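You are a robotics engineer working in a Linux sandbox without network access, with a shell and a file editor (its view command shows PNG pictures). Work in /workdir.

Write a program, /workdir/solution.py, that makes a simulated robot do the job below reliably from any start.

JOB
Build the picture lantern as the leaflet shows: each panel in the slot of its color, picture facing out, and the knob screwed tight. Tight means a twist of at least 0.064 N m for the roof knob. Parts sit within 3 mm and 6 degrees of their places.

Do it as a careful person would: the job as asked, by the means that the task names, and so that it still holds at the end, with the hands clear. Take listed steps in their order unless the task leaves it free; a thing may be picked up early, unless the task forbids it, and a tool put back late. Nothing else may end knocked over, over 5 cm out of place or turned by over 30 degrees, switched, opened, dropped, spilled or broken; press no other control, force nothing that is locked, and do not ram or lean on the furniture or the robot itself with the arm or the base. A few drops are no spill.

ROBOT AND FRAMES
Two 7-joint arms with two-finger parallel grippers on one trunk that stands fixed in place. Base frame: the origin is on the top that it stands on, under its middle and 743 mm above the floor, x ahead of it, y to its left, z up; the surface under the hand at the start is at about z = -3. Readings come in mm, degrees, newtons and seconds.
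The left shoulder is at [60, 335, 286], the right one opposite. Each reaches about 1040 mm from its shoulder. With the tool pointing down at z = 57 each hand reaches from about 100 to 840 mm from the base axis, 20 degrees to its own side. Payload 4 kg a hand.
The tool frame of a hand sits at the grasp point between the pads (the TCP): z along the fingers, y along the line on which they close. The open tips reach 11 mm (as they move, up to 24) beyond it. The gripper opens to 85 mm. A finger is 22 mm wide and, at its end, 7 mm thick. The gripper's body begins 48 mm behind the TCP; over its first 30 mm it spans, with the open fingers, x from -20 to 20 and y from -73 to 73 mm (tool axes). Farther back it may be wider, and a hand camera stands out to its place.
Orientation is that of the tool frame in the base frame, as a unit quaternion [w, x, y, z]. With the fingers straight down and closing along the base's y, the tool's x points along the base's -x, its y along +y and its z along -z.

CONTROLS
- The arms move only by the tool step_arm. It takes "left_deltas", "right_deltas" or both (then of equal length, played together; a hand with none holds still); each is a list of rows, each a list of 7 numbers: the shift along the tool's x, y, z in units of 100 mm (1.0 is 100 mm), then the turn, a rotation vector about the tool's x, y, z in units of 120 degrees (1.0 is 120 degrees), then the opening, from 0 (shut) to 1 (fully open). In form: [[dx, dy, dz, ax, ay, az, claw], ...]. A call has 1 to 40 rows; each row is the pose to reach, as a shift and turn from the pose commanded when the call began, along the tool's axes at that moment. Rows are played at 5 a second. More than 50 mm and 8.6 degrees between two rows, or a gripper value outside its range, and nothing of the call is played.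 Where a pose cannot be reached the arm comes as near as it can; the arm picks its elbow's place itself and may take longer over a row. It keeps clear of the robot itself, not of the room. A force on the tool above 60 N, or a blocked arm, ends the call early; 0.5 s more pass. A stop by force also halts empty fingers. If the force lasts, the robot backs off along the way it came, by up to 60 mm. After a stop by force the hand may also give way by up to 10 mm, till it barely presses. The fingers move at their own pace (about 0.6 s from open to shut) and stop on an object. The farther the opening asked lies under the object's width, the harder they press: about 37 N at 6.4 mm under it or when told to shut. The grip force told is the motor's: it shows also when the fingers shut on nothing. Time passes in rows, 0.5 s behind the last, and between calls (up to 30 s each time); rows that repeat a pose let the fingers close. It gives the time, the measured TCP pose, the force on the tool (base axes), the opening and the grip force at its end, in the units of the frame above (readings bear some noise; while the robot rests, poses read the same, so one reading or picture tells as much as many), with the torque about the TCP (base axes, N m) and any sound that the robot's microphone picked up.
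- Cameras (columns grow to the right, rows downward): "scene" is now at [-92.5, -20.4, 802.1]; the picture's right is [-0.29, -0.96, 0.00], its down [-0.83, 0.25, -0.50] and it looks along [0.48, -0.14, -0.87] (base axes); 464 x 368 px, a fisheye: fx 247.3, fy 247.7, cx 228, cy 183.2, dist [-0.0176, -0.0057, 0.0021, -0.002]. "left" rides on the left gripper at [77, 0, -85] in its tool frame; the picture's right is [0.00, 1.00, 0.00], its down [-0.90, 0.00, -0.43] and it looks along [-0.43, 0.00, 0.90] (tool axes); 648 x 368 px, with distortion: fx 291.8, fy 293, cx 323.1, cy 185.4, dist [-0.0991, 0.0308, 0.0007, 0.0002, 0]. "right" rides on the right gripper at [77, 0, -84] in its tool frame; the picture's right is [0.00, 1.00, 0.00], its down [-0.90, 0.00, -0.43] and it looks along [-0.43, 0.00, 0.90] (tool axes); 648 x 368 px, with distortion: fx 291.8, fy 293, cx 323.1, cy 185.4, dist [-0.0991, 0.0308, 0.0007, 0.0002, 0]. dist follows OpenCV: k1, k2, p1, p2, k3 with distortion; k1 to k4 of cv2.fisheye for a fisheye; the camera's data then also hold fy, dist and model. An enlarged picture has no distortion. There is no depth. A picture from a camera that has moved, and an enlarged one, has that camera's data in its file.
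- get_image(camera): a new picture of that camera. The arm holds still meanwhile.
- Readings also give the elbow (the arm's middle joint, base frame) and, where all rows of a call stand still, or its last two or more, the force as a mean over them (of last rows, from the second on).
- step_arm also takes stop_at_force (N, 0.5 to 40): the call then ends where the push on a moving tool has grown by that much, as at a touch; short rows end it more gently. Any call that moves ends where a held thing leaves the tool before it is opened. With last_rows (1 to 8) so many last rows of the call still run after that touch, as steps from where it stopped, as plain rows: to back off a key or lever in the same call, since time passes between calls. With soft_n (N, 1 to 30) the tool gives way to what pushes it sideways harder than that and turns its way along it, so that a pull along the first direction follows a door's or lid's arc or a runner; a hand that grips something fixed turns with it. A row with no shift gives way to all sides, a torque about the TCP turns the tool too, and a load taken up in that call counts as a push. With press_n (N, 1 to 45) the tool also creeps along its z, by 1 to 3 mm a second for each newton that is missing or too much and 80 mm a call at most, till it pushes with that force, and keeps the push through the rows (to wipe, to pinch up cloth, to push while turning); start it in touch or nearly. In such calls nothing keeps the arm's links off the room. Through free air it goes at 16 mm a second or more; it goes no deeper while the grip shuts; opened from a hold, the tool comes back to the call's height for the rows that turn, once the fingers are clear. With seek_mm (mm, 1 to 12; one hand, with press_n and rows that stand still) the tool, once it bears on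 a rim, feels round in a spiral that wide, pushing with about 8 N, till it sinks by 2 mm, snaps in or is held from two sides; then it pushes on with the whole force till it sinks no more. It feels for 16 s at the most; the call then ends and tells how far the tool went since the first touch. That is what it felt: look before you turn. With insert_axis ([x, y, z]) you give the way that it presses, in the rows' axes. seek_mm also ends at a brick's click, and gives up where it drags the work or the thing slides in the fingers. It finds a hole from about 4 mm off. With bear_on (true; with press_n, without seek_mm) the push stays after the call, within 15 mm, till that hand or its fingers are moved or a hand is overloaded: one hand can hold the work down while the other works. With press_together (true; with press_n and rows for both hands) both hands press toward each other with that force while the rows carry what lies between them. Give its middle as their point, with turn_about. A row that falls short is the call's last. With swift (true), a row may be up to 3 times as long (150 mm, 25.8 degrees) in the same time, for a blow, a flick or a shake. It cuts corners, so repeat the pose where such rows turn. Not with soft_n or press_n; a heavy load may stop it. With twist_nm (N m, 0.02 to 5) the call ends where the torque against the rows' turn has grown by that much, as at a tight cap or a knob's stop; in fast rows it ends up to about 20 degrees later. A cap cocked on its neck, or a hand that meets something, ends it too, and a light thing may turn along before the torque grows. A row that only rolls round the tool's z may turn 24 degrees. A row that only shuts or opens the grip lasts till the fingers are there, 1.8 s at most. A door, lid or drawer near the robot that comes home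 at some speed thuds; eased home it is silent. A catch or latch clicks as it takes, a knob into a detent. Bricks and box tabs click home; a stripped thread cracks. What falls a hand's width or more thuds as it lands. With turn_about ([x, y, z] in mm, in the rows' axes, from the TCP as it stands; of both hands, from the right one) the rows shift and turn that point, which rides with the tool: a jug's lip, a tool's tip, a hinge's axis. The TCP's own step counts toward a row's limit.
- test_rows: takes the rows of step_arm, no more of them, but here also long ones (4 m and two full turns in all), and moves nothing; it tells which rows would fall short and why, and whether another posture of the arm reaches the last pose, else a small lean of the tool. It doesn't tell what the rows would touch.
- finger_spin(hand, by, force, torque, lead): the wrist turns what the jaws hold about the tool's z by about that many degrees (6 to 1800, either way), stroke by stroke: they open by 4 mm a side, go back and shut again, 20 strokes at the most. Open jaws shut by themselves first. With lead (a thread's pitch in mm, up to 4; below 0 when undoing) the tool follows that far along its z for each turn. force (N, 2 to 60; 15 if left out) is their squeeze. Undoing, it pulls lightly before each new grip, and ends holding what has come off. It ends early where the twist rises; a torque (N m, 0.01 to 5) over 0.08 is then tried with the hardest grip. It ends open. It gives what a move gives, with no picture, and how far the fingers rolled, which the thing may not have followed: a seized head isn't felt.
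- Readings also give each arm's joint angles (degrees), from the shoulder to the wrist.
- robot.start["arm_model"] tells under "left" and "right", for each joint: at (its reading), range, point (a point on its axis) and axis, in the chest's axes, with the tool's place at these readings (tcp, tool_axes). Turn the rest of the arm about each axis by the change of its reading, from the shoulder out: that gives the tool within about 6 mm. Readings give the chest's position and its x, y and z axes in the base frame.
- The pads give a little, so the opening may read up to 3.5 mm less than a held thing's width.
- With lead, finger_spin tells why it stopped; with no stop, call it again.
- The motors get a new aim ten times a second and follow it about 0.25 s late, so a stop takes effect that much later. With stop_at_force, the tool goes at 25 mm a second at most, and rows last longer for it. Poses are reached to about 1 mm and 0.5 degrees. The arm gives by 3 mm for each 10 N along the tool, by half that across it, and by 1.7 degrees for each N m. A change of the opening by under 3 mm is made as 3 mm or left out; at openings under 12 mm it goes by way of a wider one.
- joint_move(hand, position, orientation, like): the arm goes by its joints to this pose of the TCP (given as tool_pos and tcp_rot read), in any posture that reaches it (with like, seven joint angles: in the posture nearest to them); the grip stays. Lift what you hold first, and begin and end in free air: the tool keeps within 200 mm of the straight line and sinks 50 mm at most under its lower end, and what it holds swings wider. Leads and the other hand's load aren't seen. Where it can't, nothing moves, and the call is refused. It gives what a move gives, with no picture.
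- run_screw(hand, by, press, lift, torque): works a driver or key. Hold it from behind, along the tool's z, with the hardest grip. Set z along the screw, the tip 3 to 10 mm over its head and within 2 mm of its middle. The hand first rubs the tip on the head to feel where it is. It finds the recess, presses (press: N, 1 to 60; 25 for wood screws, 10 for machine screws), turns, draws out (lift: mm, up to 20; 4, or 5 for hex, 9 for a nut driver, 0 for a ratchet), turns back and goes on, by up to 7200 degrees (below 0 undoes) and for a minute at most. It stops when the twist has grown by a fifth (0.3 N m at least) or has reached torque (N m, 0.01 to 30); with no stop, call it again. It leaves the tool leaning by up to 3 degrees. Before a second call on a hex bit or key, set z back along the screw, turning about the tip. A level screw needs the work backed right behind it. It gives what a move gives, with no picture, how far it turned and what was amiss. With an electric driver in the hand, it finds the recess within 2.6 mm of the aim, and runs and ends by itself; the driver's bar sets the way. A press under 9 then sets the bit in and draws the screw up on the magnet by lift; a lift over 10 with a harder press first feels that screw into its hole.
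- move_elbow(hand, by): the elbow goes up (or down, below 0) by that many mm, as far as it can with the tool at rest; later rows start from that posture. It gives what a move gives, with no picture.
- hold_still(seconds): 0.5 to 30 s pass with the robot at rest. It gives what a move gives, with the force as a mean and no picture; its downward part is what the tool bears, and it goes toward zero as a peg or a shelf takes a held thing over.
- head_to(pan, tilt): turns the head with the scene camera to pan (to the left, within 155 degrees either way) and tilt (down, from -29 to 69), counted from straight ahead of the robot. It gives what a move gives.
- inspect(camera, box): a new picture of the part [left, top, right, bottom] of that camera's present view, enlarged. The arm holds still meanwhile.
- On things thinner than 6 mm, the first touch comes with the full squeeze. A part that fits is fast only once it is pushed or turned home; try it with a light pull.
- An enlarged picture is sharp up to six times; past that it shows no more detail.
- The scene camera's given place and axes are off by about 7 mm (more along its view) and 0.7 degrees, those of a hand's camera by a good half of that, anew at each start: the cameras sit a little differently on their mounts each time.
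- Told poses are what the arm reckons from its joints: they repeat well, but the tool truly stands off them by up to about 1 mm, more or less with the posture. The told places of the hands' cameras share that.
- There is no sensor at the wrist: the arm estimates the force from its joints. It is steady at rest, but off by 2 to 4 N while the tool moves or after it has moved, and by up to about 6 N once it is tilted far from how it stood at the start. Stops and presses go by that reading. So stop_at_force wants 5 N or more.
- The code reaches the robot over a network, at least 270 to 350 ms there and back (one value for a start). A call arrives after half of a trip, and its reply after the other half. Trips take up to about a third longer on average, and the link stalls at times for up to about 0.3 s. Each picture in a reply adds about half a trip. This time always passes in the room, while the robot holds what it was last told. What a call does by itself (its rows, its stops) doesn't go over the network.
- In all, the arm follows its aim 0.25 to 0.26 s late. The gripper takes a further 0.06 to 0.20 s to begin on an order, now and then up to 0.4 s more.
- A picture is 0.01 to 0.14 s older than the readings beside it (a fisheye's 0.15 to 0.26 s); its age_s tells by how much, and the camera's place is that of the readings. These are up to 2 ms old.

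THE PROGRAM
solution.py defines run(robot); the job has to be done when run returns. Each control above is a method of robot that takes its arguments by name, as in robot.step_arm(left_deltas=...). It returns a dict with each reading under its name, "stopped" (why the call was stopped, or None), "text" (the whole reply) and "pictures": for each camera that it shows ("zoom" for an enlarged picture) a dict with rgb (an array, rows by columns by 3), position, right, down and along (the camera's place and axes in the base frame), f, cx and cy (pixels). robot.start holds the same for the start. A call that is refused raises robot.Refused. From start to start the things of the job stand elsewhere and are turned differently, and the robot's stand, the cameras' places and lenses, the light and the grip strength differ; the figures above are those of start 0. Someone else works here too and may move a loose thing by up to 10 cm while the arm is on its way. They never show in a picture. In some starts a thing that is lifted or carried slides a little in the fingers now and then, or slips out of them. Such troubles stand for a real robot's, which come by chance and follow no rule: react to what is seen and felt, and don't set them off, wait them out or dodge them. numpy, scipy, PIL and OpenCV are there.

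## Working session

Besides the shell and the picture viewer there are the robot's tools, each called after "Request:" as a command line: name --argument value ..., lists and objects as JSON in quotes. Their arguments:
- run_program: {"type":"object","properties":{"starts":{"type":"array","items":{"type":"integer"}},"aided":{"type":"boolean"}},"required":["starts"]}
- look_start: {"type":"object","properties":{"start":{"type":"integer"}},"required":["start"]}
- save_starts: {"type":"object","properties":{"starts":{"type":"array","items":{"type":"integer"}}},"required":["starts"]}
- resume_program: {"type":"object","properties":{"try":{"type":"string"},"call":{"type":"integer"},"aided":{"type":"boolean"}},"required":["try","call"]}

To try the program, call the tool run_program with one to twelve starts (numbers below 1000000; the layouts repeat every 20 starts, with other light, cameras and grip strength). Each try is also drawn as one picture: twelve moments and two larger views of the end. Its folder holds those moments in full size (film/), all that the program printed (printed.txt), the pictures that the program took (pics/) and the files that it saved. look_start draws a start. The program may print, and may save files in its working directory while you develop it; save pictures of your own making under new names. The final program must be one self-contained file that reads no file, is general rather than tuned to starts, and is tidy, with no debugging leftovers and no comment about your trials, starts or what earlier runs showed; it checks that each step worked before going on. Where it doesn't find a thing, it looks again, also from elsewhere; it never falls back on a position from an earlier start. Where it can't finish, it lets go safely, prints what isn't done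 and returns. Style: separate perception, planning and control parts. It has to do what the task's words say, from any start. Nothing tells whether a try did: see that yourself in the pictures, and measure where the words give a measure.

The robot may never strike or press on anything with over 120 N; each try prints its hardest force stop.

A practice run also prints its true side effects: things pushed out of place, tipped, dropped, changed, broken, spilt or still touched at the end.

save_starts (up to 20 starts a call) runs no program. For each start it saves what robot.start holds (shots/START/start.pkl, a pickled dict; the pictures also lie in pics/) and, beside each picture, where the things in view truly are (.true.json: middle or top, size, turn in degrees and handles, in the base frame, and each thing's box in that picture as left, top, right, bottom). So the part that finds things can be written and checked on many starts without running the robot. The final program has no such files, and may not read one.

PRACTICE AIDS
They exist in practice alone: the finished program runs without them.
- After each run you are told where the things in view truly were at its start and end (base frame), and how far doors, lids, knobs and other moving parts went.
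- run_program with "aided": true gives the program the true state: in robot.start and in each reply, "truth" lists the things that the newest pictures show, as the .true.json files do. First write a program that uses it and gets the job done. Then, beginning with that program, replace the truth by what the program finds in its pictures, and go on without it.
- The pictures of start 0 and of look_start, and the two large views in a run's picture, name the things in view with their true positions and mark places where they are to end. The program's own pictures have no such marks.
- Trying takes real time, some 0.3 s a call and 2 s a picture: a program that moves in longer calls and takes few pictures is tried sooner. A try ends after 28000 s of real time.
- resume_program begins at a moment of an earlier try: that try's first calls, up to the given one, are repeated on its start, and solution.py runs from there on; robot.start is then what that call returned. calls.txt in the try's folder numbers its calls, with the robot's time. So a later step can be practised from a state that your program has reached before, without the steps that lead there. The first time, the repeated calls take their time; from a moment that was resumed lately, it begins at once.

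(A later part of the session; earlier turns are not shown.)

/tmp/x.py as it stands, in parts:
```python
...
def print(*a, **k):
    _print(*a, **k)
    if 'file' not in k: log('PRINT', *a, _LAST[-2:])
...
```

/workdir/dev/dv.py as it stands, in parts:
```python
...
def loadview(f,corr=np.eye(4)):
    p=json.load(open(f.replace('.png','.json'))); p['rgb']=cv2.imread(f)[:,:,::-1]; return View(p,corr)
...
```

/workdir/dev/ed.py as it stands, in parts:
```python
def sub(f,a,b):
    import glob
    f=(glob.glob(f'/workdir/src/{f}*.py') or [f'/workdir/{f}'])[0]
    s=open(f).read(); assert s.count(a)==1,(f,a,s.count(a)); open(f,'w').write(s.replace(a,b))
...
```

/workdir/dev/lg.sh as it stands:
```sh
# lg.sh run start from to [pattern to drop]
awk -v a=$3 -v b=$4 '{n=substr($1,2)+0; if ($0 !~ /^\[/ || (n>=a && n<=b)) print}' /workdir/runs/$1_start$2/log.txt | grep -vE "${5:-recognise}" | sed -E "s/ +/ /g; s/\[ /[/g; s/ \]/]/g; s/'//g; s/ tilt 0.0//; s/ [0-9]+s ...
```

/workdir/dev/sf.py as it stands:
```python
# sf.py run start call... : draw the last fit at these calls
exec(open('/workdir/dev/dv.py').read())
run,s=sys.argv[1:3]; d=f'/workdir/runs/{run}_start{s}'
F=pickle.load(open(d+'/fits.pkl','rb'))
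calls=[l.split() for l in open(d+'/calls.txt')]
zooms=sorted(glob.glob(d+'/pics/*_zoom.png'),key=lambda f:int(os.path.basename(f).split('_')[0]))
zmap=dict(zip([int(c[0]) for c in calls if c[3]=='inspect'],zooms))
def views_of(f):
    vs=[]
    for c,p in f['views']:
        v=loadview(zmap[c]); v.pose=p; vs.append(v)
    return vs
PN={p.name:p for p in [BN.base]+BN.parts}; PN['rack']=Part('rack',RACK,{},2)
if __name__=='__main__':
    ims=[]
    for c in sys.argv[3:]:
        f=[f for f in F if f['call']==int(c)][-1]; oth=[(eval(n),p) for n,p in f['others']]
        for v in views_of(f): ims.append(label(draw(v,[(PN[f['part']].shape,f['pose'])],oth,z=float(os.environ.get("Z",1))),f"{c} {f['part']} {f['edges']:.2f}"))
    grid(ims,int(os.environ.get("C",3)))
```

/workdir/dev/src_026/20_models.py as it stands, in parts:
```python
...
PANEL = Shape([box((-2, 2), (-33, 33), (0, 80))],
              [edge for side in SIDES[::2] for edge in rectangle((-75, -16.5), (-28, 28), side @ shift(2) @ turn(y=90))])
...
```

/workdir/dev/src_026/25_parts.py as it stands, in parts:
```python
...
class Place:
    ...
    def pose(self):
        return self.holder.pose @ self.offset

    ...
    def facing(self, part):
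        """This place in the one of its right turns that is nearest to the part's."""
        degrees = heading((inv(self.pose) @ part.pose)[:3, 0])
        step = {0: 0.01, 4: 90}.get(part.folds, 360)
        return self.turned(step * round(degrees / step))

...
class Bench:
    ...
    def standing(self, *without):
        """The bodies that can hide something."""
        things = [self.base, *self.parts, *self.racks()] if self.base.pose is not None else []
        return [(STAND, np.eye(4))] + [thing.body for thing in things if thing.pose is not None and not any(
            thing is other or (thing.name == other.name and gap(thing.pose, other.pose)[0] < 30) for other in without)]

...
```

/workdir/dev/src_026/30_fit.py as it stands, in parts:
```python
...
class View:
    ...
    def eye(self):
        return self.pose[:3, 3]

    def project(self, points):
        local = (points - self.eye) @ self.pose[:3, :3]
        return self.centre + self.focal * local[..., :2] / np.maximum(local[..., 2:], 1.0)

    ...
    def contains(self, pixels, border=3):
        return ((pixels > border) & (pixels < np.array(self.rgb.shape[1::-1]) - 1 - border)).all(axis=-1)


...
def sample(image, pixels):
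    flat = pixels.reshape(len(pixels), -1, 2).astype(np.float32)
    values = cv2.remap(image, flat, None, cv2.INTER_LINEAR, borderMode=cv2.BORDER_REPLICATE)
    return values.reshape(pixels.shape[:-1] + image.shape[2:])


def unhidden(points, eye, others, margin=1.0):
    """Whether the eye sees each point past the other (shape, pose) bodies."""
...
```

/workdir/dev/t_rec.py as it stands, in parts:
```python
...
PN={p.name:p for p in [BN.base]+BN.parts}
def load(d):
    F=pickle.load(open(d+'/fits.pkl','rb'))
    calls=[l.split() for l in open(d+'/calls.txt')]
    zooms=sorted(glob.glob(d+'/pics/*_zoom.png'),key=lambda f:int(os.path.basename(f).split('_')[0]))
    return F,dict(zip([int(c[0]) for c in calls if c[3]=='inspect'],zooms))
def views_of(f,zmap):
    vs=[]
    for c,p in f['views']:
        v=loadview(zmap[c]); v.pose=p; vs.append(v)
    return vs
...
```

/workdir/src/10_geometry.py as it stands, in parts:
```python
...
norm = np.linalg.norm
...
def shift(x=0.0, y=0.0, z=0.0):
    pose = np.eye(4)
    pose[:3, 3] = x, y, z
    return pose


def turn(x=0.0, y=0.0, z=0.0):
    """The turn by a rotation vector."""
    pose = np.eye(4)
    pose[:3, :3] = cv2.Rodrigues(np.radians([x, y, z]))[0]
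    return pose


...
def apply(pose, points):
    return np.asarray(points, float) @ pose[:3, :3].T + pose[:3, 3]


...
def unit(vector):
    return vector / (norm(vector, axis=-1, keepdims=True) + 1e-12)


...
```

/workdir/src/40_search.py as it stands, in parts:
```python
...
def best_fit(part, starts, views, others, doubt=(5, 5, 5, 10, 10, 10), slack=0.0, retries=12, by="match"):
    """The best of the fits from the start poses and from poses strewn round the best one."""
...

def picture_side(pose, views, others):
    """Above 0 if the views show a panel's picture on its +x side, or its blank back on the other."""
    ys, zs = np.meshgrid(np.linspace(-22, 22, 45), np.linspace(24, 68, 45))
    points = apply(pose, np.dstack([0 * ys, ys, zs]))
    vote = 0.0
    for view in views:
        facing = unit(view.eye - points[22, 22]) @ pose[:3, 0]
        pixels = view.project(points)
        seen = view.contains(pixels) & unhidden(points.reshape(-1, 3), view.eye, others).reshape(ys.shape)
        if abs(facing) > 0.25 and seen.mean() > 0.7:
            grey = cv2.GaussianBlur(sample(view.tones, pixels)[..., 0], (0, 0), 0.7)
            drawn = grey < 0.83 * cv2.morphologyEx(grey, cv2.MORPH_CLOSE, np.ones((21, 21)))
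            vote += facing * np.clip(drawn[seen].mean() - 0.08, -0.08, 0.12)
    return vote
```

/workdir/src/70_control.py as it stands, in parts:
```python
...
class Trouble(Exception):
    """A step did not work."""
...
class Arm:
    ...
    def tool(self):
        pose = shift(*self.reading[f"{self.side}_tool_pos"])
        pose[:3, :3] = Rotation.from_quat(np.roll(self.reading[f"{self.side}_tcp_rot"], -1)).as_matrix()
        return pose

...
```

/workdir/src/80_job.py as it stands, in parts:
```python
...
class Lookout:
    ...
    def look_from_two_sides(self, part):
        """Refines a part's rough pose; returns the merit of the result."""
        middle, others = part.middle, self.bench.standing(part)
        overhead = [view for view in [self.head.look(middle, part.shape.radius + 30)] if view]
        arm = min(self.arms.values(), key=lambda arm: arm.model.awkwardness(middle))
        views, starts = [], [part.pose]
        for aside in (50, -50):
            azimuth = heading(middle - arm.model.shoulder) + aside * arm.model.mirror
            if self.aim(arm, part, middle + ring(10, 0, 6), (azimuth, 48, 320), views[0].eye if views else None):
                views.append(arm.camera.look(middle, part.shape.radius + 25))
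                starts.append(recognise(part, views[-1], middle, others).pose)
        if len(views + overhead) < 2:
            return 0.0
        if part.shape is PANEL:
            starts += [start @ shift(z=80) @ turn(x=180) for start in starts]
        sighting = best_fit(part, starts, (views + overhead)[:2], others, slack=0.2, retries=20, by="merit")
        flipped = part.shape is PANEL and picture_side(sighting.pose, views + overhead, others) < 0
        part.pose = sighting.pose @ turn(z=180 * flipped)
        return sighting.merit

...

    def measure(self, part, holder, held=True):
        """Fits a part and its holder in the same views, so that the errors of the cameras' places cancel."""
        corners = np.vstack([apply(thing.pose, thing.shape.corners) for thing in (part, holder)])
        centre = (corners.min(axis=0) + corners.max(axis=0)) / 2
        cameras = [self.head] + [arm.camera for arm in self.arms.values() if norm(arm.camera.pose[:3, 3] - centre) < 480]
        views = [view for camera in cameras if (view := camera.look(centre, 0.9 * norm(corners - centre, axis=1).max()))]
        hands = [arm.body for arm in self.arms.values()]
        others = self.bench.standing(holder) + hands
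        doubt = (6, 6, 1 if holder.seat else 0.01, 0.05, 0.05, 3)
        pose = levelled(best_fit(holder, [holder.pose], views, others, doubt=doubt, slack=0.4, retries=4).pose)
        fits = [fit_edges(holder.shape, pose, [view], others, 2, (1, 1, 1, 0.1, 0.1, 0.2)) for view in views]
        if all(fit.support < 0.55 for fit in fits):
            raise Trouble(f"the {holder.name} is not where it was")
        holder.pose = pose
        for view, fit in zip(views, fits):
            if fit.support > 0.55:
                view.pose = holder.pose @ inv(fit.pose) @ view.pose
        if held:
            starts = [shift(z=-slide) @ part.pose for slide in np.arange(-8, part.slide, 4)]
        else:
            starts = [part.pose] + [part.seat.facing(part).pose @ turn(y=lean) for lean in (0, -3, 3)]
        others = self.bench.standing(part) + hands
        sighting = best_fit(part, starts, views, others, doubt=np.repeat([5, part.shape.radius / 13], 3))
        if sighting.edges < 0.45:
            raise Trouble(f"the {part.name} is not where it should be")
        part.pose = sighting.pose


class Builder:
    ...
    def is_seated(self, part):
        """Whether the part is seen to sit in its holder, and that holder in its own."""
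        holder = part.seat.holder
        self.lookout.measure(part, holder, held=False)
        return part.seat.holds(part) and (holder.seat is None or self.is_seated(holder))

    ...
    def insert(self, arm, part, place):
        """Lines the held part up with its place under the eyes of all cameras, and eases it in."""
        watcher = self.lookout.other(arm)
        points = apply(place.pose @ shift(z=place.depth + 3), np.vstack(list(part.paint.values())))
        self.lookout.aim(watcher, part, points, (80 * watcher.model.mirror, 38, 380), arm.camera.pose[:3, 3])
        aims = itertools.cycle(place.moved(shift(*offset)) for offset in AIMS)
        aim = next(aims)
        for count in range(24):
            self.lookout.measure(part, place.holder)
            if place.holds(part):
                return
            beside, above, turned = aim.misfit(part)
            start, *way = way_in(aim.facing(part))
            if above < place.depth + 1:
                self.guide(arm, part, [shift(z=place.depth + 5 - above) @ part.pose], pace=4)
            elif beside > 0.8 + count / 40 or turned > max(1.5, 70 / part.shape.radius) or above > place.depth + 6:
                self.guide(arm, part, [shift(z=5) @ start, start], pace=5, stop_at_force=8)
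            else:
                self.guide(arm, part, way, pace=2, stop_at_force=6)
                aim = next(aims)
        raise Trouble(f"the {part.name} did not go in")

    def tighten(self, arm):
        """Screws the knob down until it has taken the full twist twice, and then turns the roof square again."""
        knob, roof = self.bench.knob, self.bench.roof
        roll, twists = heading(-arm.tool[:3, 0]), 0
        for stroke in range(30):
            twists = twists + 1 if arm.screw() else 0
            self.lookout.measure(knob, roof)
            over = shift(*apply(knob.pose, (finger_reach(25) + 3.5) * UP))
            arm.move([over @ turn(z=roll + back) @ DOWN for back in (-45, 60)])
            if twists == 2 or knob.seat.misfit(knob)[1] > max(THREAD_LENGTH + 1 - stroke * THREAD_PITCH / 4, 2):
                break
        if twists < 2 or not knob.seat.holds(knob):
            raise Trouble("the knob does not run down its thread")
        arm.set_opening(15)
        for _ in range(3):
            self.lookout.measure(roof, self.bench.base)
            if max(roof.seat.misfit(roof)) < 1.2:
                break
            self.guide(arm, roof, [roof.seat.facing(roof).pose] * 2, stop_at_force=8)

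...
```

```bash
cd /workdir/dev; cat ed.py; cat > e7.py <<'E'
from ed import *
f='80_job.py'
sub(f,'''    def measure(self, part, holder, held=True):
        """Fits a part and its holder in the same views, so that the errors of the cameras' places cancel."""
''','''    def measure(self, part, holder, tool=None):
        """Fits a part and its holder in the same views, so that the errors of the cameras' places cancel.

        tool: the pose of the hand that has the part between its fingers; without it, the part is thought seated.
        """
''')
sub(f,'''        if held:
            starts = [shift(z=-slide) @ part.pose for slide in np.arange(-8, part.slide, 4)]
        else:
            starts = [part.pose] + [part.seat.facing(part).pose @ turn(y=lean) for lean in (0, -3, 3)]
        others = self.bench.standing(part) + hands
        sighting = best_fit(part, starts, views, others, doubt=np.repeat([5, part.shape.radius / 13], 3))
''','''        starts, doubt = seated_guesses(part) if tool is None else held_guesses(part, tool)
        sighting = best_fit(part, starts, views, self.bench.standing(part) + hands, doubt=doubt)
''')
sub(f,'measure(part, holder, held=False)','measure(part, holder)')
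sub(f,'measure(part, place.holder)','measure(part, place.holder, arm.tool)')
sub(f,'measure(knob, roof)','measure(knob, roof, arm.tool)')
sub(f,'measure(roof, self.bench.base)','measure(roof, self.bench.base, arm.tool)')
sub('40_search.py','''def picture_side(''','''def seated_guesses(part):
    """Start poses for a part that was let go in its seat, where it may lean, and how far they may be off."""
    leaning = [part.seat.facing(part).pose @ turn(y=degrees) for degrees in (0, -3, 3)]
    return [part.pose, *leaning], np.repeat([5, part.shape.radius / 13], 3)


def held_guesses(part, tool):
    """The same for a held part: it stays midway between the fingers, but it may slide along them."""
    closing = tool[:3, 1]
    centred = shift(*closing * (closing @ (tool[:3, 3] - part.middle))) @ part.pose
    starts = [shift(z=-slide) @ centred for slide in np.arange(-8, part.slide, 4)]
    return starts, np.r_[5 - 4 * abs(closing @ part.pose[:3, :3]), [part.shape.radius / 13] * 3]


def picture_side(''')
E
python3 e7.py; cd ..; sh dev/lg.sh 026 21 385 470; C=3 Z=0.7 python3 dev/sf.py 026 21 435 439 451
```

```text
def sub(f,a,b):
    import glob
    f=(glob.glob(f'/workdir/src/{f}*.py') or [f'/workdir/{f}'])[0]
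    s=open(f).read(); assert s.count(a)==1,(f,a,s.count(a)); open(f,'w').write(s.replace(a,b))
def between(f,a,b,new):
    "replace from the start of a up to (not including) b"
    import glob
    f=(glob.glob(f'/workdir/src/{f}*.py') or [f'/workdir/{f}'])[0]
    s=open(f).read(); assert s.count(a)==1,(f,a,s.count(a)); i=s.index(a); j=s.index(b,i+len(a)) if b else len(s); open(f,'w').write(s[:i]+new+s[j:])
[387] opening 56 66.0 [234. 204.3 26.7] [-1.8, 1.2, 1.2]
[388] guide 1 short [0.6 -0.36 -0.18 -0. 0. 0.] F [-0.7 2.1 -0.4] w 66.0
[389] travel right [355. 177. 107.] lean 45 [72 51 -16 89 69 64 49]
[390] travel left [456. 350. 257.] lean 27 [-6 27 19 88 -26 88 -35]
[393] measure blue panel [-0.03 -2.93 47.47 -0.17 -2.15 -0.85] [0.62/0.00, 0.69/0.70] rack [375.8 178.7 5.] yaw -3.3 
[394] guide 2 short [0.04 -0.62 -0.22 -0.06 0.11 -0.04] F [0.4 0.5 -0.6] w 66.0
[397] measure blue panel [3.57 1.48 12.31 0.21 0.02 -0.15] [0.68/0.00, 0.73/0.75] rack [372.4 177.7 5.] yaw -3.2 
[398] guide 2 short [0.05 -0.21 -0.19 0.21 0.02 -0.15] F [2.4 1.7 -1.6] w 66.0
[401] measure blue panel [0.4 -0.29 10.47 0.47 -0.87 -0.26] [0.63/0.00, 0.67/0.79] rack [372.4 177.8 5.] yaw -3.1 
[402] guide 1 short [-0.01 0.2 0.37 0. -0. 0.] F [1.2 1.8 -2.2] w 66.0
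[405] measure blue panel [-0.39 -0.49 16.1 0.07 -0.12 -0.25] [0.63/0.00, 0.77/0.75] rack [372.5 177.7 5.] yaw -3.0 
[406] guide 2 short [-0. -0.14 -0.09 -0.39 -0.13 0.31] F [0.7 -0.5 0.1] w 66.0
[409] measure blue panel [0.55 0.25 14.44 -0.31 0.12 0.25] [0.61/0.00, 0.76/0.75] rack [372.6 177.6 5.] yaw -2.9 
[410] guide 22 short [-0.2 0.16 0.69 0.16 -0.02 -0.3] F [-0.2 1. -2.] w 66.0
[413] measure blue panel [-0.47 -0.06 -0.33 0.14 0.05 -0.23] [0.64/0.00, 0.76/0.76] rack [372.5 177.7 5.] yaw -3.1 
[414] opening 77 76.8 [352.6 179. 60.2] [-0.1, 1.4, -2.9]
[416] travel left [414. 456. 306.] lean 0 [-10 10 12 96 -2 74 22]
[417] travel right [412. -465. 306.] lean 0 [-12 10 11 96 -2 75 24]
[418] follow_base [247.3 78.7 5.] yaw -3.8 0.87/1.00 
[423] === transfer blue panel
[425] travel left [447. 272. 220.] lean 17 [7 23 13 97 -18 72 -42]
[427] travel left [438. 76. 220.] lean 17 [31 36 -12 75 12 86 16]
[428] picture_side 0.007
[428] examine blue panel [368.4 184.6 -2.4] yaw -4.1 tilt 6.5 0.73/0.59 
[428] plan left final True c0.7 w 4 26 pitch 0 leans 7 0 to base [249.7 114.6 9.] yaw 86.2
[429] travel left [383. 183. 122.] lean 7 [7 27 -21 113 9 48 61]
[430] confirm [366.6 185.9 -2.8] yaw -3.6 tilt 7.3 0.83/0.00 
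[432] opening -6 4.1 [378. 184.8 67.7] [1.3, -1.1, -2.9]
[433] guide 1 short [-2.84 0.36 -0.88 0.09 0.57 -0.41] F [-1.5 -0.4 -4.6] w 4.1
[434] travel left [250. 125. 132.] lean 0 [32 14 -18 130 8 36 -52]
[436] travel right [232. -76. 264.] lean 26 [16 -10 -16 130 -33 48 -107]
[439] measure blue panel [7.67 -4.84 46.2 -0.22 0.43 2.27] [0.82/0.36, 0.52/0.36] base [246. 78.9 5.] yaw -3.6 
[440] guide 2 short [0.75 -0.5 -0.73 0.15 -0.13 0.1] F [-1.6 -2.4 -1.] w 4.1
[443] measure blue panel [1.33 -6.32 16.3 -0.58 -0.9 -2.12] [0.81/0.39, 0.72/0.62] base [245.9 78.8 5.] yaw -3.5 
[444] guide 2 short [0.27 0.57 0.81 0.1 0.01 -0.4] F [-0.4 -1.6 -1.3] w 4.1
[447] measure blue panel [0.4 0.44 17.45 -0.06 0.08 -0.64] [0.79/0.36, 0.68/0.61] base [245.9 78.9 5.] yaw -3.6 
[448] guide 22 short [-0.52 -0.09 -0.13 -0.17 0.07 0.39] F [-0.3 -0.8 -1.] w 4.1
[451] measure blue panel [-0.66 0.22 -0.73 0.1 0.14 0.5] [0.77/0.35, 0.69/0.67] base [245.9 78.9 5.] yaw -3.5 
[452] opening 15 14.9 [240.2 115.1 85.7] [-0.4, -0.8, -0.8]
[456] measure blue panel [0.73 -0.17 0.21 0.15 0.56 -0.02] [0.77/0.14, 0.91/0.75] base [245.8 78.9 5.] yaw -3.5 
[457] travel left [414. 456. 306.] lean 0 [-14 10 7 96 -1 74 22]
[458] travel right [412. -465. 306.] lean 0 [-12 10 12 96 -2 74 24]
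[459] follow_base [245.7 78.7 5.] yaw -3.6 0.83/1.00 
[463] === transfer yellow panel
[465] travel left [466. 364. 220.] lean 17 [-5 28 10 88 -13 79 -24]
[467] travel left [443. 188. 220.] lean 17 [18 29 -13 87 14 79 23]
[468] picture_side -0.132
[468] examine yellow panel [376.2 282.6 5.5] yaw 176.9 tilt 4.0 0.93/0.91 
[468] plan left final True c1.1 w 4 26 pitch 0 leans 4 0 to base [243.4 42.7 9.] yaw -93.6
[469] travel left [368. 283. 131.] lean 4 [-7 16 -19 129 10 33 73]
[470] confirm [376.3 282.5 5.7] yaw 176.8 tilt 4.1 0.97/0.81 Traceback (most recent call last):
  File "/workdir/dev/e7.py", line 3, in <module>
    sub(f,'''    def measure(self, part, holder, held=True):
    ~~~^^^^^^^^^^^^^^^^^^^^^^^^^^^^^^^^^^^^^^^^^^^^^^^^^^^^^
            """Fits a part and its holder in the same views, so that the errors of the cameras' places cancel."""
            ^^^^^^^^^^^^^^^^^^^^^^^^^^^^^^^^^^^^^^^^^^^^^^^^^^^^^^^^^^^^^^^^^^^^^^^^^^^^^^^^^^^^^^^^^^^^^^^^^^^^^
    ...<4 lines>...
            """
            ^^^
    ''')
    ^^^^
  File "/workdir/dev/ed.py", line 4, in sub
    s=open(f).read(); assert s.count(a)==1,(f,a,s.count(a)); open(f,'w').write(s.replace(a,b))
      ~~~~^^^
FileNotFoundError: [Errno 2] No such file or directory: '/workdir/80_job.py'
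Traceback (most recent call last):
  File "/workdir/dev/sf.py", line 17, in <module>
    f=[f for f in F if f['call']==int(c)][-1]; oth=[(eval(n),p) for n,p in f['others']]
      ~~~~~~~~~~~~~~~~~~~~~~~~~~~~~~~~~~~^^^^
IndexError: list index out of range
```

View /workdir/dev/v.png

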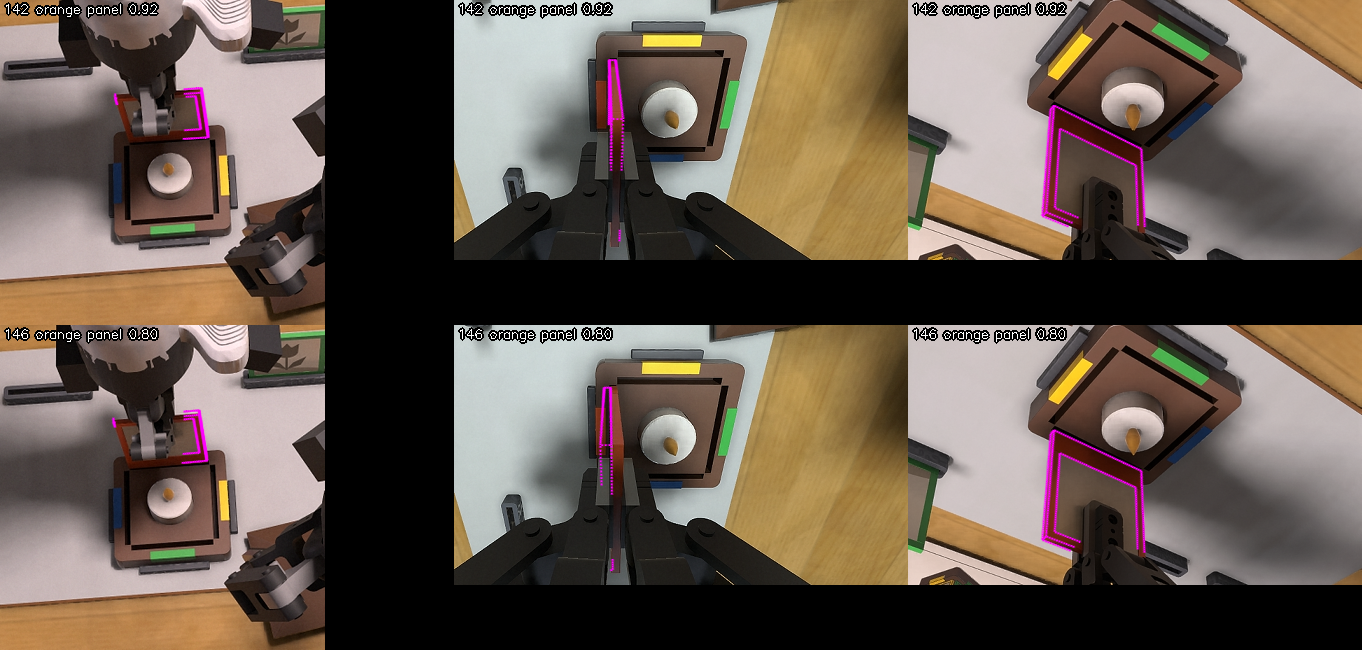

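```bash
cd /workdir/dev; sed -i "s/'80_job.py'/'80'/; s/'40_search.py'/'40'/" e7.py; python3 e7.py; cd ..; cat runs/02[567]*/log.txt | grep picture_side | awk '{v=$NF; if (v<0) v=-v; print v}' | sort -n | head -12 | tr '\n' ' '; echo; cat > dev/t_side.py <<'E'
import sys; sys.argv=['x','/workdir/src']
exec(open('/workdir/dev/t_rec.py').read().split("if __name__")[0])
np.set_printoptions(precision=3, suppress=True, legacy='1.25')
rows={}
for d in sorted(glob.glob('/workdir/runs/02[567]*')):
    F,zmap=load(d)
    for i,f in enumerate(F):
        if f['by']=='measure' and 'slack' not in f['kw'] and 'panel' in f['part'] and F[i-1]['part']=='base':
            p=PN[f['part']]; mid=apply(f['pose'],p.shape.middle)
            n,tool=min([(n,q) for n,q in f['others'] if n.startswith('gripper')],key=lambda t:norm(t[1][:3,3]-mid))
            held=int(n[8:-1])<8
            oth=[(eval(n),q) for n,q in f['others']]
            votes=[picture_side(f['pose'],[v],oth) for v in views_of(f,zmap)]
            rows.setdefault((f['part'],held),[]).append((sum(votes),np.round(votes,3).tolist(),d[-11:],f['call']))
for k,v in sorted(rows.items()):
    y=np.array([r[0] for r in v]); print(k,len(v),'zero',(y==0).sum(),np.percentile(y,[0,5,25,50]))
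    print('    ',[r[1:] for r in sorted(v) if r[0]!=0][:3])
E
python3 dev/t_side.py; C=3 Z=0.7 python3 dev/sf.py 026 21 428 439
```

```text
0.0 0.0 0.007 0.008 0.029 0.04 0.044 0.056 0.068 0.073 0.082 0.085 
('blue panel', False) 31 zero 0 [-0.095 -0.022  0.085  0.088]
     [([0.0, 0.0, -0.095], '025_start24', 204), ([0.0, 0.0, -0.093], '026_start21', 456), ([0.0, 0.048], '025_start25', 318)]
('blue panel', True) 110 zero 106 [-0.1  0.   0.   0. ]
     [([0.0, 0.0, -0.1], '026_start21', 439), ([0.0, 0.09, 0.0], '026_start34', 183), ([0.0, 0.093, 0.0], '026_start34', 175)]
('green panel', False) 31 zero 0 [-0.092 -0.092 -0.075 -0.034]
     [([0.0, 0.0, -0.092], '026_start36', 266), ([0.0, 0.0, -0.092], '027_start45', 258), ([0.0, 0.0, -0.092], '026_start28', 254)]
('green panel', True) 99 zero 92 [-0.091 -0.001  0.     0.   ]
     [([0.0, 0.0, -0.091], '026_start28', 249), ([0.0, 0.0, -0.09], '027_start47', 260), ([0.0, 0.0, -0.029], '026_start28', 245)]
('orange panel', False) 30 zero 0 [0.014 0.02  0.038 0.055]
     [([0.0, 0.0, 0.014], '027_start45', 142), ([0.005, 0.0, 0.01], '026_start36', 153), ([0.0, 0.0, 0.027], '026_start32', 145)]
('orange panel', True) 118 zero 92 [-0.079 -0.078  0.     0.   ]
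     [([0.0, 0.0, -0.079], '027_start46', 162), ([0.0, 0.0, -0.078], '027_start46', 214), ([0.0, 0.0, -0.078], '027_start46', 170)]
('yellow panel', False) 30 zero 0 [-0.081 -0.02   0.087  0.089]
     [([0.0, -0.081, 0.0], '026_start27', 224), ([0.0, -0.045, 0.0], '026_start28', 217), ([0.0, 0.011, 0.0], '027_start47', 224)]
('yellow panel', True) 95 zero 89 [0. 0. 0. 0.]
     [([0.0, 0.0, 0.086], '025_start31', 236), ([0.0, 0.0, 0.088], '025_start31', 232), ([0.0, 0.0, 0.09], '025_start31', 228)]
```

View /workdir/dev/v.png

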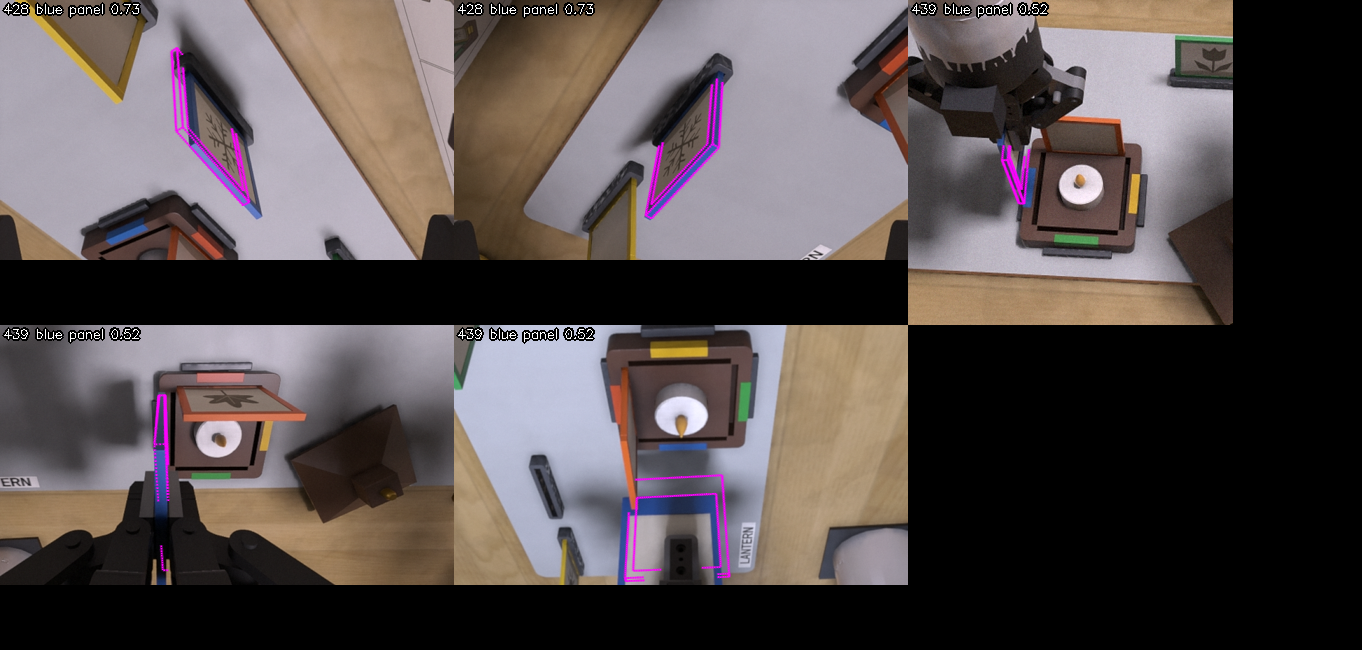

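```bash
cd /workdir; grep -A1 -E "picture_side -?0\.0[0-6]|picture_side -?0\.0$" runs/02[567]*/log.txt | cut -c1-150 | sed 's/runs\///; s/log.txt//' | grep -v '^--'; cat > dev/t_side2.py <<'E'
import sys; sys.argv=['x','/workdir/src']
exec(open('/workdir/dev/t_rec.py').read().split("if __name__")[0])
ims=[]
for d in sorted(glob.glob('/workdir/runs/02[567]*')):
    F,zmap=load(d)
    for i,f in enumerate(F):
        if f['by']=='measure' and 'slack' not in f['kw'] and 'panel' in f['part'] and F[i-1]['part']=='base':
            p=PN[f['part']]; mid=apply(f['pose'],p.shape.middle)
            n,tool=min([(n,q) for n,q in f['others'] if n.startswith('gripper')],key=lambda t:norm(t[1][:3,3]-mid))
            if int(n[8:-1])<8: continue
            oth=[(eval(n),q) for n,q in f['others']]
            ys, zs = np.meshgrid(np.linspace(-26, 26, 72), np.linspace(73, 19, 72))
            pts=apply(f['pose'],np.dstack([0*ys,ys,zs]))
            for v in views_of(f,zmap):
                vote=picture_side(f['pose'],[v],oth)
                if vote:
                    im=sample(v.rgb,v.project(pts)).astype(np.uint8); s=unhidden(pts.reshape(-1,3),v.eye,oth).reshape(ys.shape)
                    im[~s]=im[~s]//2+[100,0,100]
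                    fc=unit(v.eye-mid)@f['pose'][:3,0]
                    im=np.ascontiguousarray(np.vstack([np.full((12,72,3),(255,255,255) if vote>0 else (255,80,80),np.uint8),im]))
                    cv2.putText(im,f"{fc:.1f} {vote:.2f}",(0,10),0,0.35,(0,0,0),1); ims.append((f['part'],vote,im))
ims.sort(key=lambda t:t[:2]); ims=[t[2] for t in ims]
while len(ims)%18: ims.append(ims[0]*0)
cv2.imwrite('/workdir/dev/v.png',np.vstack([np.hstack(ims[i:i+18]) for i in range(0,len(ims),18)])[...,::-1])
E
python3 dev/t_side2.py
```

```text
025_start25/:[210 422s]   picture_side -0.056
025_start25/-[210 422s] examine blue panel [314.7 -79.6  41.5] yaw 156.8 tilt 90.1 0.85/0.78 
025_start25/:[316 576s]   picture_side 0.044
025_start25/-[316 576s] examine blue panel [225.1  28.6  12.5] yaw 94.7 tilt 2.9 0.82/0.83 
026_start21/:[428 1024s]   picture_side 0.007
026_start21/-[428 1024s] examine blue panel [368.4 184.6  -2.4] yaw -4.1 tilt 6.5 0.73/0.59 
026_start37/:[398 802s]   picture_side 0.0
026_start37/-[398 802s] examine green panel [ 436.7 -456.9   52.8] yaw -174.0 tilt 139.1 0.57/0.73 
026_start37/:[546 1148s]   picture_side 0.0
026_start37/-[546 1148s] examine green panel [ 435.9 -460.6   48.1] yaw -174.1 tilt 137.1 0.60/0.74 
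027_start46/:[288 489s]   picture_side 0.068
027_start46/-[290 497s]   travel right [ 411. -465.  306.] lean 0 [-16  10   6  95  -1  75  22]
027_start46/:[296 508s]   picture_side -0.029
027_start46/-[297 512s]   travel right [ 411. -465.  306.] lean 0 [-18  10   4  96  -1  74  22]
027_start46/:[308 544s]   picture_side 0.008
027_start46/-[310 552s]   travel left [414. 457. 306.] lean 0 [-6 10 17 96 -3 74 23]
027_start46/:[352 637s]   picture_side 0.04
027_start46/-[353 640s]   travel right [ 411. -465.  306.] lean 0 [-20  10   2  95   0  75  21]
```

View /workdir/dev/v.png

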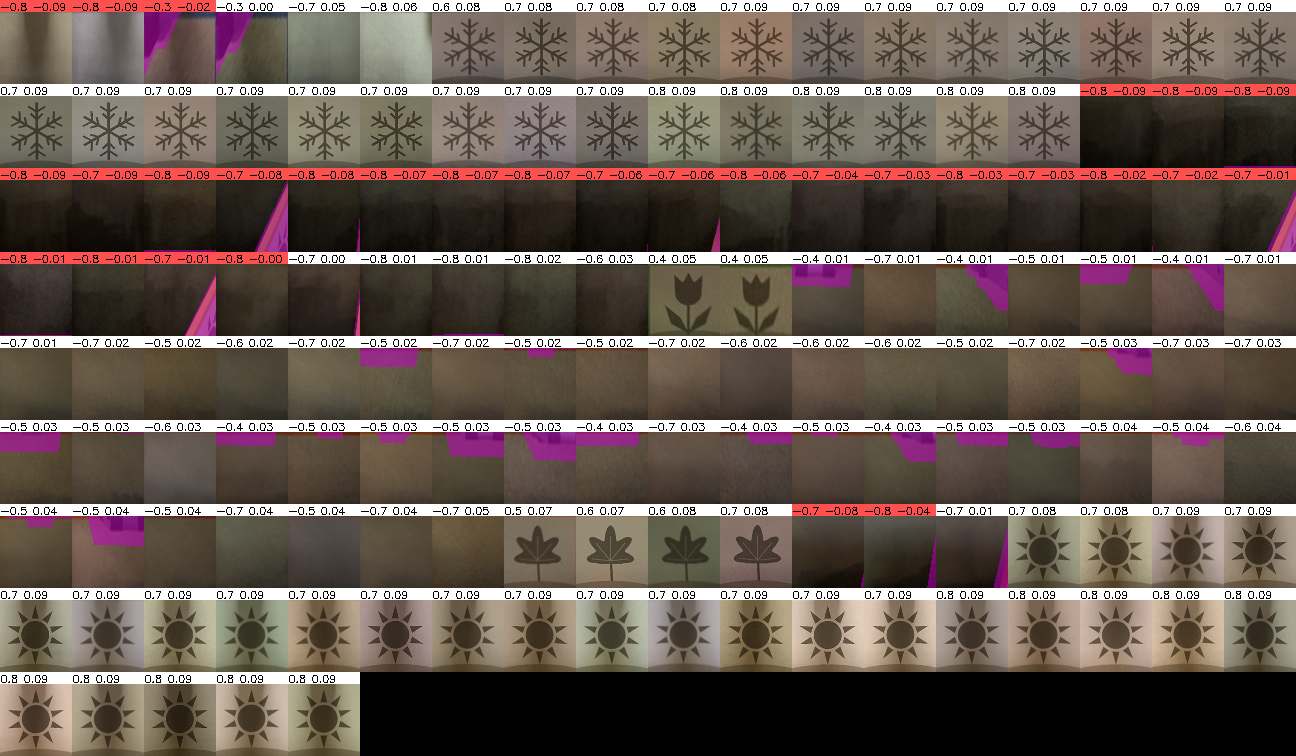

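```bash
cd /workdir; cat > dev/t_side3.py <<'E'
import sys; sys.argv=['x','/workdir/src']
exec(open('/workdir/dev/t_rec.py').read().split("if __name__")[0])
np.set_printoptions(precision=3, suppress=True, legacy='1.25')
data=[]
for d in sorted(glob.glob('/workdir/runs/02[567]*')):
    F,zmap=load(d)
    for i,f in enumerate(F):
        if 'panel' not in f['part']: continue
        p=PN[f['part']]; mid=apply(f['pose'],p.shape.middle); pose=f['pose']
        if f['by']=='measure' and 'slack' not in f['kw'] and F[i-1]['part']=='base':
            n,tool=min([(n,q) for n,q in f['others'] if n.startswith('gripper')],key=lambda t:norm(t[1][:3,3]-mid))
            if int(n[8:-1])<8: continue
            kind='seat'
        elif f['by'] in('examine','look_from_two_sides') and f['edges']>0.75 and f['paint']>0.6: kind='exam'
        else: continue
        oth=[(eval(n),q) for n,q in f['others']]; vs=views_of(f,zmap)
        if kind=='exam':
            if picture_side(pose,vs,oth)<0: pose=pose@turn(z=180)
            c=max(c for c in zmap if c<f['views'][0][0])
            hv=loadview(zmap[c]); st=pickle.load(open(sorted(glob.glob(d+'/state_*'))[0],'rb'))
            if hv.told[2,3]>700: hv.pose=hv.told@st['corr']['scene']; vs.append(hv)
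        ys, zs = np.meshgrid(np.linspace(-22, 22, 45), np.linspace(24, 68, 45))
        pts=apply(pose,np.dstack([0*ys,ys,zs]))
        for v in vs:
            fc=unit(v.eye-pts[22,22])@pose[:3,0]; px=v.project(pts)
            seen=v.contains(px)&unhidden(pts.reshape(-1,3),v.eye,oth).reshape(ys.shape)
            if abs(fc)>0.25 and seen.mean()>0.7: data.append(dict(kind=kind,part=f['part'],fc=fc,seen=seen,grey=sample(v.tones,px)[...,0],head=v.eye[2]>700,id=(d[-11:],f['call'])))
pickle.dump(data,open('/workdir/dev/panes.pkl','wb')); print(len(data))
E
python3 dev/t_side3.py; cat > dev/t_side4.py <<'E'
import pickle,cv2,numpy as np
np.set_printoptions(precision=3, suppress=True, legacy='1.25')
D=pickle.load(open('/workdir/dev/panes.pkl','rb'))
def share(d,k,r,a):
    g=cv2.GaussianBlur(d['grey'],(0,0),0.7)
    return (g+a<r*cv2.morphologyEx(g,cv2.MORPH_CLOSE,np.ones((k,k))))[d['seen']].mean()
for k,r,a in ((21,.83,0),(21,.88,5),(13,.88,4),(9,.9,3),(9,.92,4),(7,.92,3),(9,.9,5)):
    print(k,r,a)
    for head in (False,True):
        s=np.array([(share(d,k,r,a),d['fc']) for d in D if d['head']==head])
        print('   head' if head else '   hand','pic',(s[:,1]>0).sum(),np.sort(s[s[:,1]>0,0])[[0,1,2,5,20]],'blank',(s[:,1]<0).sum(),np.sort(s[s[:,1]<0,0])[[-20,-5,-3,-2,-1]])
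E
python3 dev/t_side4.py
```

```text
540
21 0.83 0
   hand pic 66 [0.196 0.273 0.278 0.282 0.294] blank 313 [0.125 0.235 0.241 0.248 0.294]
   head pic 121 [0.262 0.265 0.265 0.273 0.297] blank 40 [0.005 0.059 0.068 0.135 0.366]
21 0.88 5
   hand pic 66 [0.188 0.273 0.284 0.289 0.303] blank 313 [0.052 0.108 0.153 0.214 0.291]
   head pic 121 [0.264 0.265 0.267 0.284 0.307] blank 40 [0.    0.032 0.037 0.1   0.379]
13 0.88 4
   hand pic 66 [0.191 0.197 0.198 0.214 0.223] blank 313 [0.014 0.039 0.045 0.045 0.069]
   head pic 121 [0.157 0.166 0.172 0.178 0.188] blank 40 [0.    0.005 0.013 0.02  0.374]
9 0.9 3
   hand pic 66 [0.169 0.176 0.177 0.182 0.19 ] blank 313 [0.01  0.033 0.036 0.043 0.046]
   head pic 121 [0.138 0.143 0.143 0.145 0.152] blank 40 [0.    0.002 0.008 0.014 0.338]
9 0.92 4
   hand pic 66 [0.172 0.185 0.185 0.188 0.199] blank 313 [0.007 0.028 0.031 0.035 0.042]
   head pic 121 [0.146 0.149 0.149 0.15  0.163] blank 40 [0.    0.002 0.009 0.016 0.367]
7 0.92 3
   hand pic 66 [0.158 0.17  0.17  0.174 0.182] blank 313 [0.003 0.02  0.024 0.024 0.025]
   head pic 121 [0.12  0.122 0.123 0.126 0.14 ] blank 40 [0.    0.001 0.005 0.006 0.283]
9 0.9 5
   hand pic 66 [0.141 0.144 0.146 0.16  0.173] blank 313 [0.002 0.012 0.017 0.021 0.023]
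   head pic 121 [0.13  0.13  0.13  0.131 0.137] blank 40 [0.    0.    0.003 0.004 0.304]
```

```bash
cd /workdir; cat >> dev/t_side4.py <<'E'
print([(d['id'],d['part'],d['kind'],round(d['fc'],2)) for d in D if d['fc']<0 and share(d,9,.9,5)>0.05])
E
python3 dev/t_side4.py | tail -1; cd dev; cat > e8.py <<'E'
from ed import *
sub('40','''            drawn = grey < 0.83 * cv2.morphologyEx(grey, cv2.MORPH_CLOSE, np.ones((21, 21)))
            vote += facing * np.clip(drawn[seen].mean() - 0.08, -0.08, 0.12)
    return vote
''','''            fine_lines = grey < 0.9 * cv2.morphologyEx(grey, cv2.MORPH_CLOSE, np.ones((9, 9))) - 5
            vote += facing * min(fine_lines[seen].mean() / 0.07 - 1, 1)
    return vote


def right_way_round(part, pose, views, others):
    """A fitted pose, turned round if it is a panel's and has the picture on the wrong side."""
    return pose @ turn(z=180 * (part.shape is PANEL and picture_side(pose, views, others) < 0))
''')
sub('80','''        flipped = part.shape is PANEL and picture_side(sighting.pose, views + overhead, others) < 0
        part.pose = sighting.pose @ turn(z=180 * flipped)
''','''        part.pose = right_way_round(part, sighting.pose, views + overhead, others)
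''')
sub('80','''        sighting = best_fit(part, starts, views, self.bench.standing(part) + hands, doubt=doubt)
        if sighting.edges < 0.45:
            raise Trouble(f"the {part.name} is not where it should be")
        part.pose = sighting.pose
''','''        others = self.bench.standing(part) + hands
        sighting = best_fit(part, starts, views, others, doubt=doubt)
        if sighting.edges < 0.45:
            raise Trouble(f"the {part.name} is not where it should be")
        part.pose = right_way_round(part, sighting.pose, views, others) if tool is None else sighting.pose
''')
E
python3 e8.py; cd ..; sh dev/lg.sh 027 46 200 420 'recognise|travel' | cut -c1-150
```

```text
[(('025_start25', 210), 'blue panel', 'exam', -0.47)]
[202] measure orange panel [0.3 -0.31 11.67 -0.25 0.37 -0.17] [0.86/1.00, 0.67/0.67] base [235.2 91.9 5.8] yaw 5.0 
[203] guide 1 short [-0.02 -0.2 0.27 0. 0. -0.] F [3.1 0.1 -1.4] w 3.8
[206] measure orange panel [0.31 -0.37 11.61 -0.18 0.33 -0.12] [0.87/1.00, 0.64/0.68] base [235.3 91.9 5.8] yaw 5.0 
[207] guide 1 short [-0.29 0.13 -0.29 -0. 0. 0.] F [2. 0.2 -1.] w 3.8
[210] measure orange panel [-0.15 -0.37 12.27 -0.23 0.14 0.43] [0.90/1.00, 0.55/0.62] base [235.3 91.8 5.8] yaw 5.0 
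[211] guide 1 short [0.11 0.09 0.27 -0. 0. 0.] F [1.1 0.3 -1.6] w 3.8
[214] measure orange panel [-0.1 0.09 22.6 0.07 0.15 0.27] [0.88/1.00, 0.56/0.54] base [235.3 91.8 5.8] yaw 5.0 
[215] guide 2 short [0.36 -0.06 -0.6 0.13 -0.26 0.27] F [2. 0.5 -1.4] w 3.8
[218] measure orange panel [0.15 -0.56 11.78 -0.3 0.54 -0.18] [0.86/1.00, 0.54/0.60] base [235.3 91.9 5.8] yaw 5.0 
[219] guide 1 short [-0.35 0.63 0.28 -0. 0. 0.] F [0.9 1.9 -2.8] w 3.8
[222] measure orange panel [0.33 -0.18 21.85 -0.33 -0.12 0.11] [0.90/1.00, 0.56/0.53] base [235.3 91.8 5.8] yaw 5.0 
[223] guide 2 short [0.53 -1.52 0.15 -0.5 -0.11 0.11] F [1.4 1.4 -1.2] w 3.8
[226] measure orange panel [0.05 -0.45 12.03 0.08 0.12 0.22] [0.88/1.00, 0.53/0.58] base [235.3 91.9 5.8] yaw 5.0 
[227] guide 1 short [-0.95 0.68 -0.27 0.18 0.48 0.] F [0.7 1.1 -1.5] w 3.8
[230] measure orange panel [-0.01 -0.33 12.14 0.13 -0.1 0.33] [0.89/1.00, 0.49/0.55] base [235.3 91.8 5.8] yaw 5.0 
[231] guide 1 short [-0.08 0.21 0.04 0. -0. 0.] F [0.7 1.3 -1.6] w 3.8
[231] trouble: the orange panel did not go in
[231] PRINT Trying again: the orange panel did not go in. [0.89/1.00, 0.49/0.55]
[232] plan left final False c6.5 w 3.8 3.8 pitch 0 leans 0 0 to rack [345.6 206.9 5.8] yaw 5.0
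[233] guide 1 short [-0.39 -0.3 0.3 0. -0. 0.] F [1.5 0.5 -1.] w 3.8
[239] trouble: the orange panel is not where it should be
[239] PRINT Lowering the orange panel where it is: the orange panel is not where it should be. [0.65/0.00, 0.40/0.49]
[240] STOP step_arm stopped in row 20 (left hand): touch
[241] opening 15 14.7 [347.2 207.1 89.2] [1.2, 0.1, 0.7]
[246] follow_base [235.3 91.5 5.8] yaw 5.1 0.95/1.00 
[247] MOVED? orange panel 0.37/0.43 
[249] locate orange panel [348. 208.2 5.5] yaw 5.0 tilt 7.5
[254] === transfer orange panel
[259] picture_side -0.139
[259] examine orange panel [345.8 208.4 6.4] yaw 4.9 tilt 6.2 0.95/0.83 
[259] plan left final True c0.6 w 4 26 pitch 0 leans 6 0 to base [271.2 94.7 9.8] yaw 5.1
[261] confirm [345.9 208.3 6.6] yaw 4.8 tilt 6.5 0.90/0.82 
[263] opening -6 3.8 [338.3 207.2 77.2] [1.0, 0.0, 0.0]
[264] trouble: the orange panel slipped out of the fingers
[264] PRINT Trying again: the orange panel slipped out of the fingers. [0.95/0.83, 0.90/0.82]
[267] follow_base [235.3 91.5 5.8] yaw 5.1 0.95/1.00 
[268] MOVED? orange panel 0.39/0.19 
[277] locate orange panel [444.3 -227.3 -16.6] yaw -85.1 tilt 32.6
[282] === transfer orange panel
[288] picture_side 0.068
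[296] picture_side -0.029
[305] SOUND heard: thud
[308] picture_side 0.008
[315] picture_side 0.073
[328] picture_side 0.112
[352] picture_side 0.04
[366] picture_side 0.143
[366] examine orange panel [399.4 411.4 -1.3] yaw 110.9 tilt 57.5 0.95/0.76 
[366] plan left final False c53.4 w 66 74 pitch 75 leans 17 15 to base [194.9 268.7 9.8] yaw -24.9 tilt 90.0
[369] confirm [399.4 411.4 -1.4] yaw 111.3 tilt 56.9 0.97/1.00 
[371] opening 56 66.1 [394. 424.5 30.8] [0.4, -0.7, -0.3]
[372] guide 1 short [-0.37 -0.5 -0.02 0.15 -0. -0.06] F [1.6 2. -1.2] w 66.1
[374] STOP step_arm stopped in row 11 (left hand): touch
[374] guide 1 short [-1.51 0.11 0.04 -0.16 -0.2 -0.08] F [1.5 -0.7 0.2] w 66.1
[375] opening 77 77.7 [221.8 256.5 27.2] [1.3, -0.6, -0.4]
[378] follow_base [235.3 91.5 5.8] yaw 5.1 0.95/1.00 
[384] === transfer orange panel
[390] picture_side 0.192
[390] examine orange panel [194.6 269.3 6.6] yaw -42.5 tilt 89.5 0.92/1.00 
[390] plan right final False c12.5 w 66 85 pitch 45 leans 45 45 to rack [345.6 206.7 5.8] yaw 5.1
[393] confirm [195.1 268.8 7.1] yaw -40.1 tilt 89.4 0.98/1.00 
[395] opening 56 66.1 [227.7 254. 27.5] [3.7, 1.8, 4.8]
[396] guide 1 short [0.88 -0.55 -0.4 0.13 0.03 -0.05] F [1.7 3.3 0.2] w 66.1
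[401] measure orange panel [0.15 0.34 46.82 0.18 0.53 0.3] [0.72/0.00, 0.85/0.91] rack [344.5 206.1 5.8] yaw 5.1 
[402] guide 2 short [0.28 0.45 -0.73 0.18 0.07 -0.32] F [-0.1 -0.7 2.7] w 66.1
[405] measure orange panel [0.38 -0.09 13.87 -0.05 0.22 -0.44] [0.63/0.00, 0.86/0.82] rack [344.9 206.6 5.8] yaw 5.6 
[406] guide 22 short [-0.58 0.11 0.63 -0.12 0.33 0.03] F [1.1 0. 2.] w 66.1
[409] measure orange panel [-0.29 0.48 -0.18 -0.12 0.27 0.19] [0.62/0.00, 0.76/0.82] rack [344.7 206.4 5.8] yaw 5.4 
[410] opening 77 76.6 [325.6 204.8 41.4] [1.2, -0.1, 1.6]
[416] follow_base [235.3 91.6 5.8] yaw 5.1 0.95/1.00 
```

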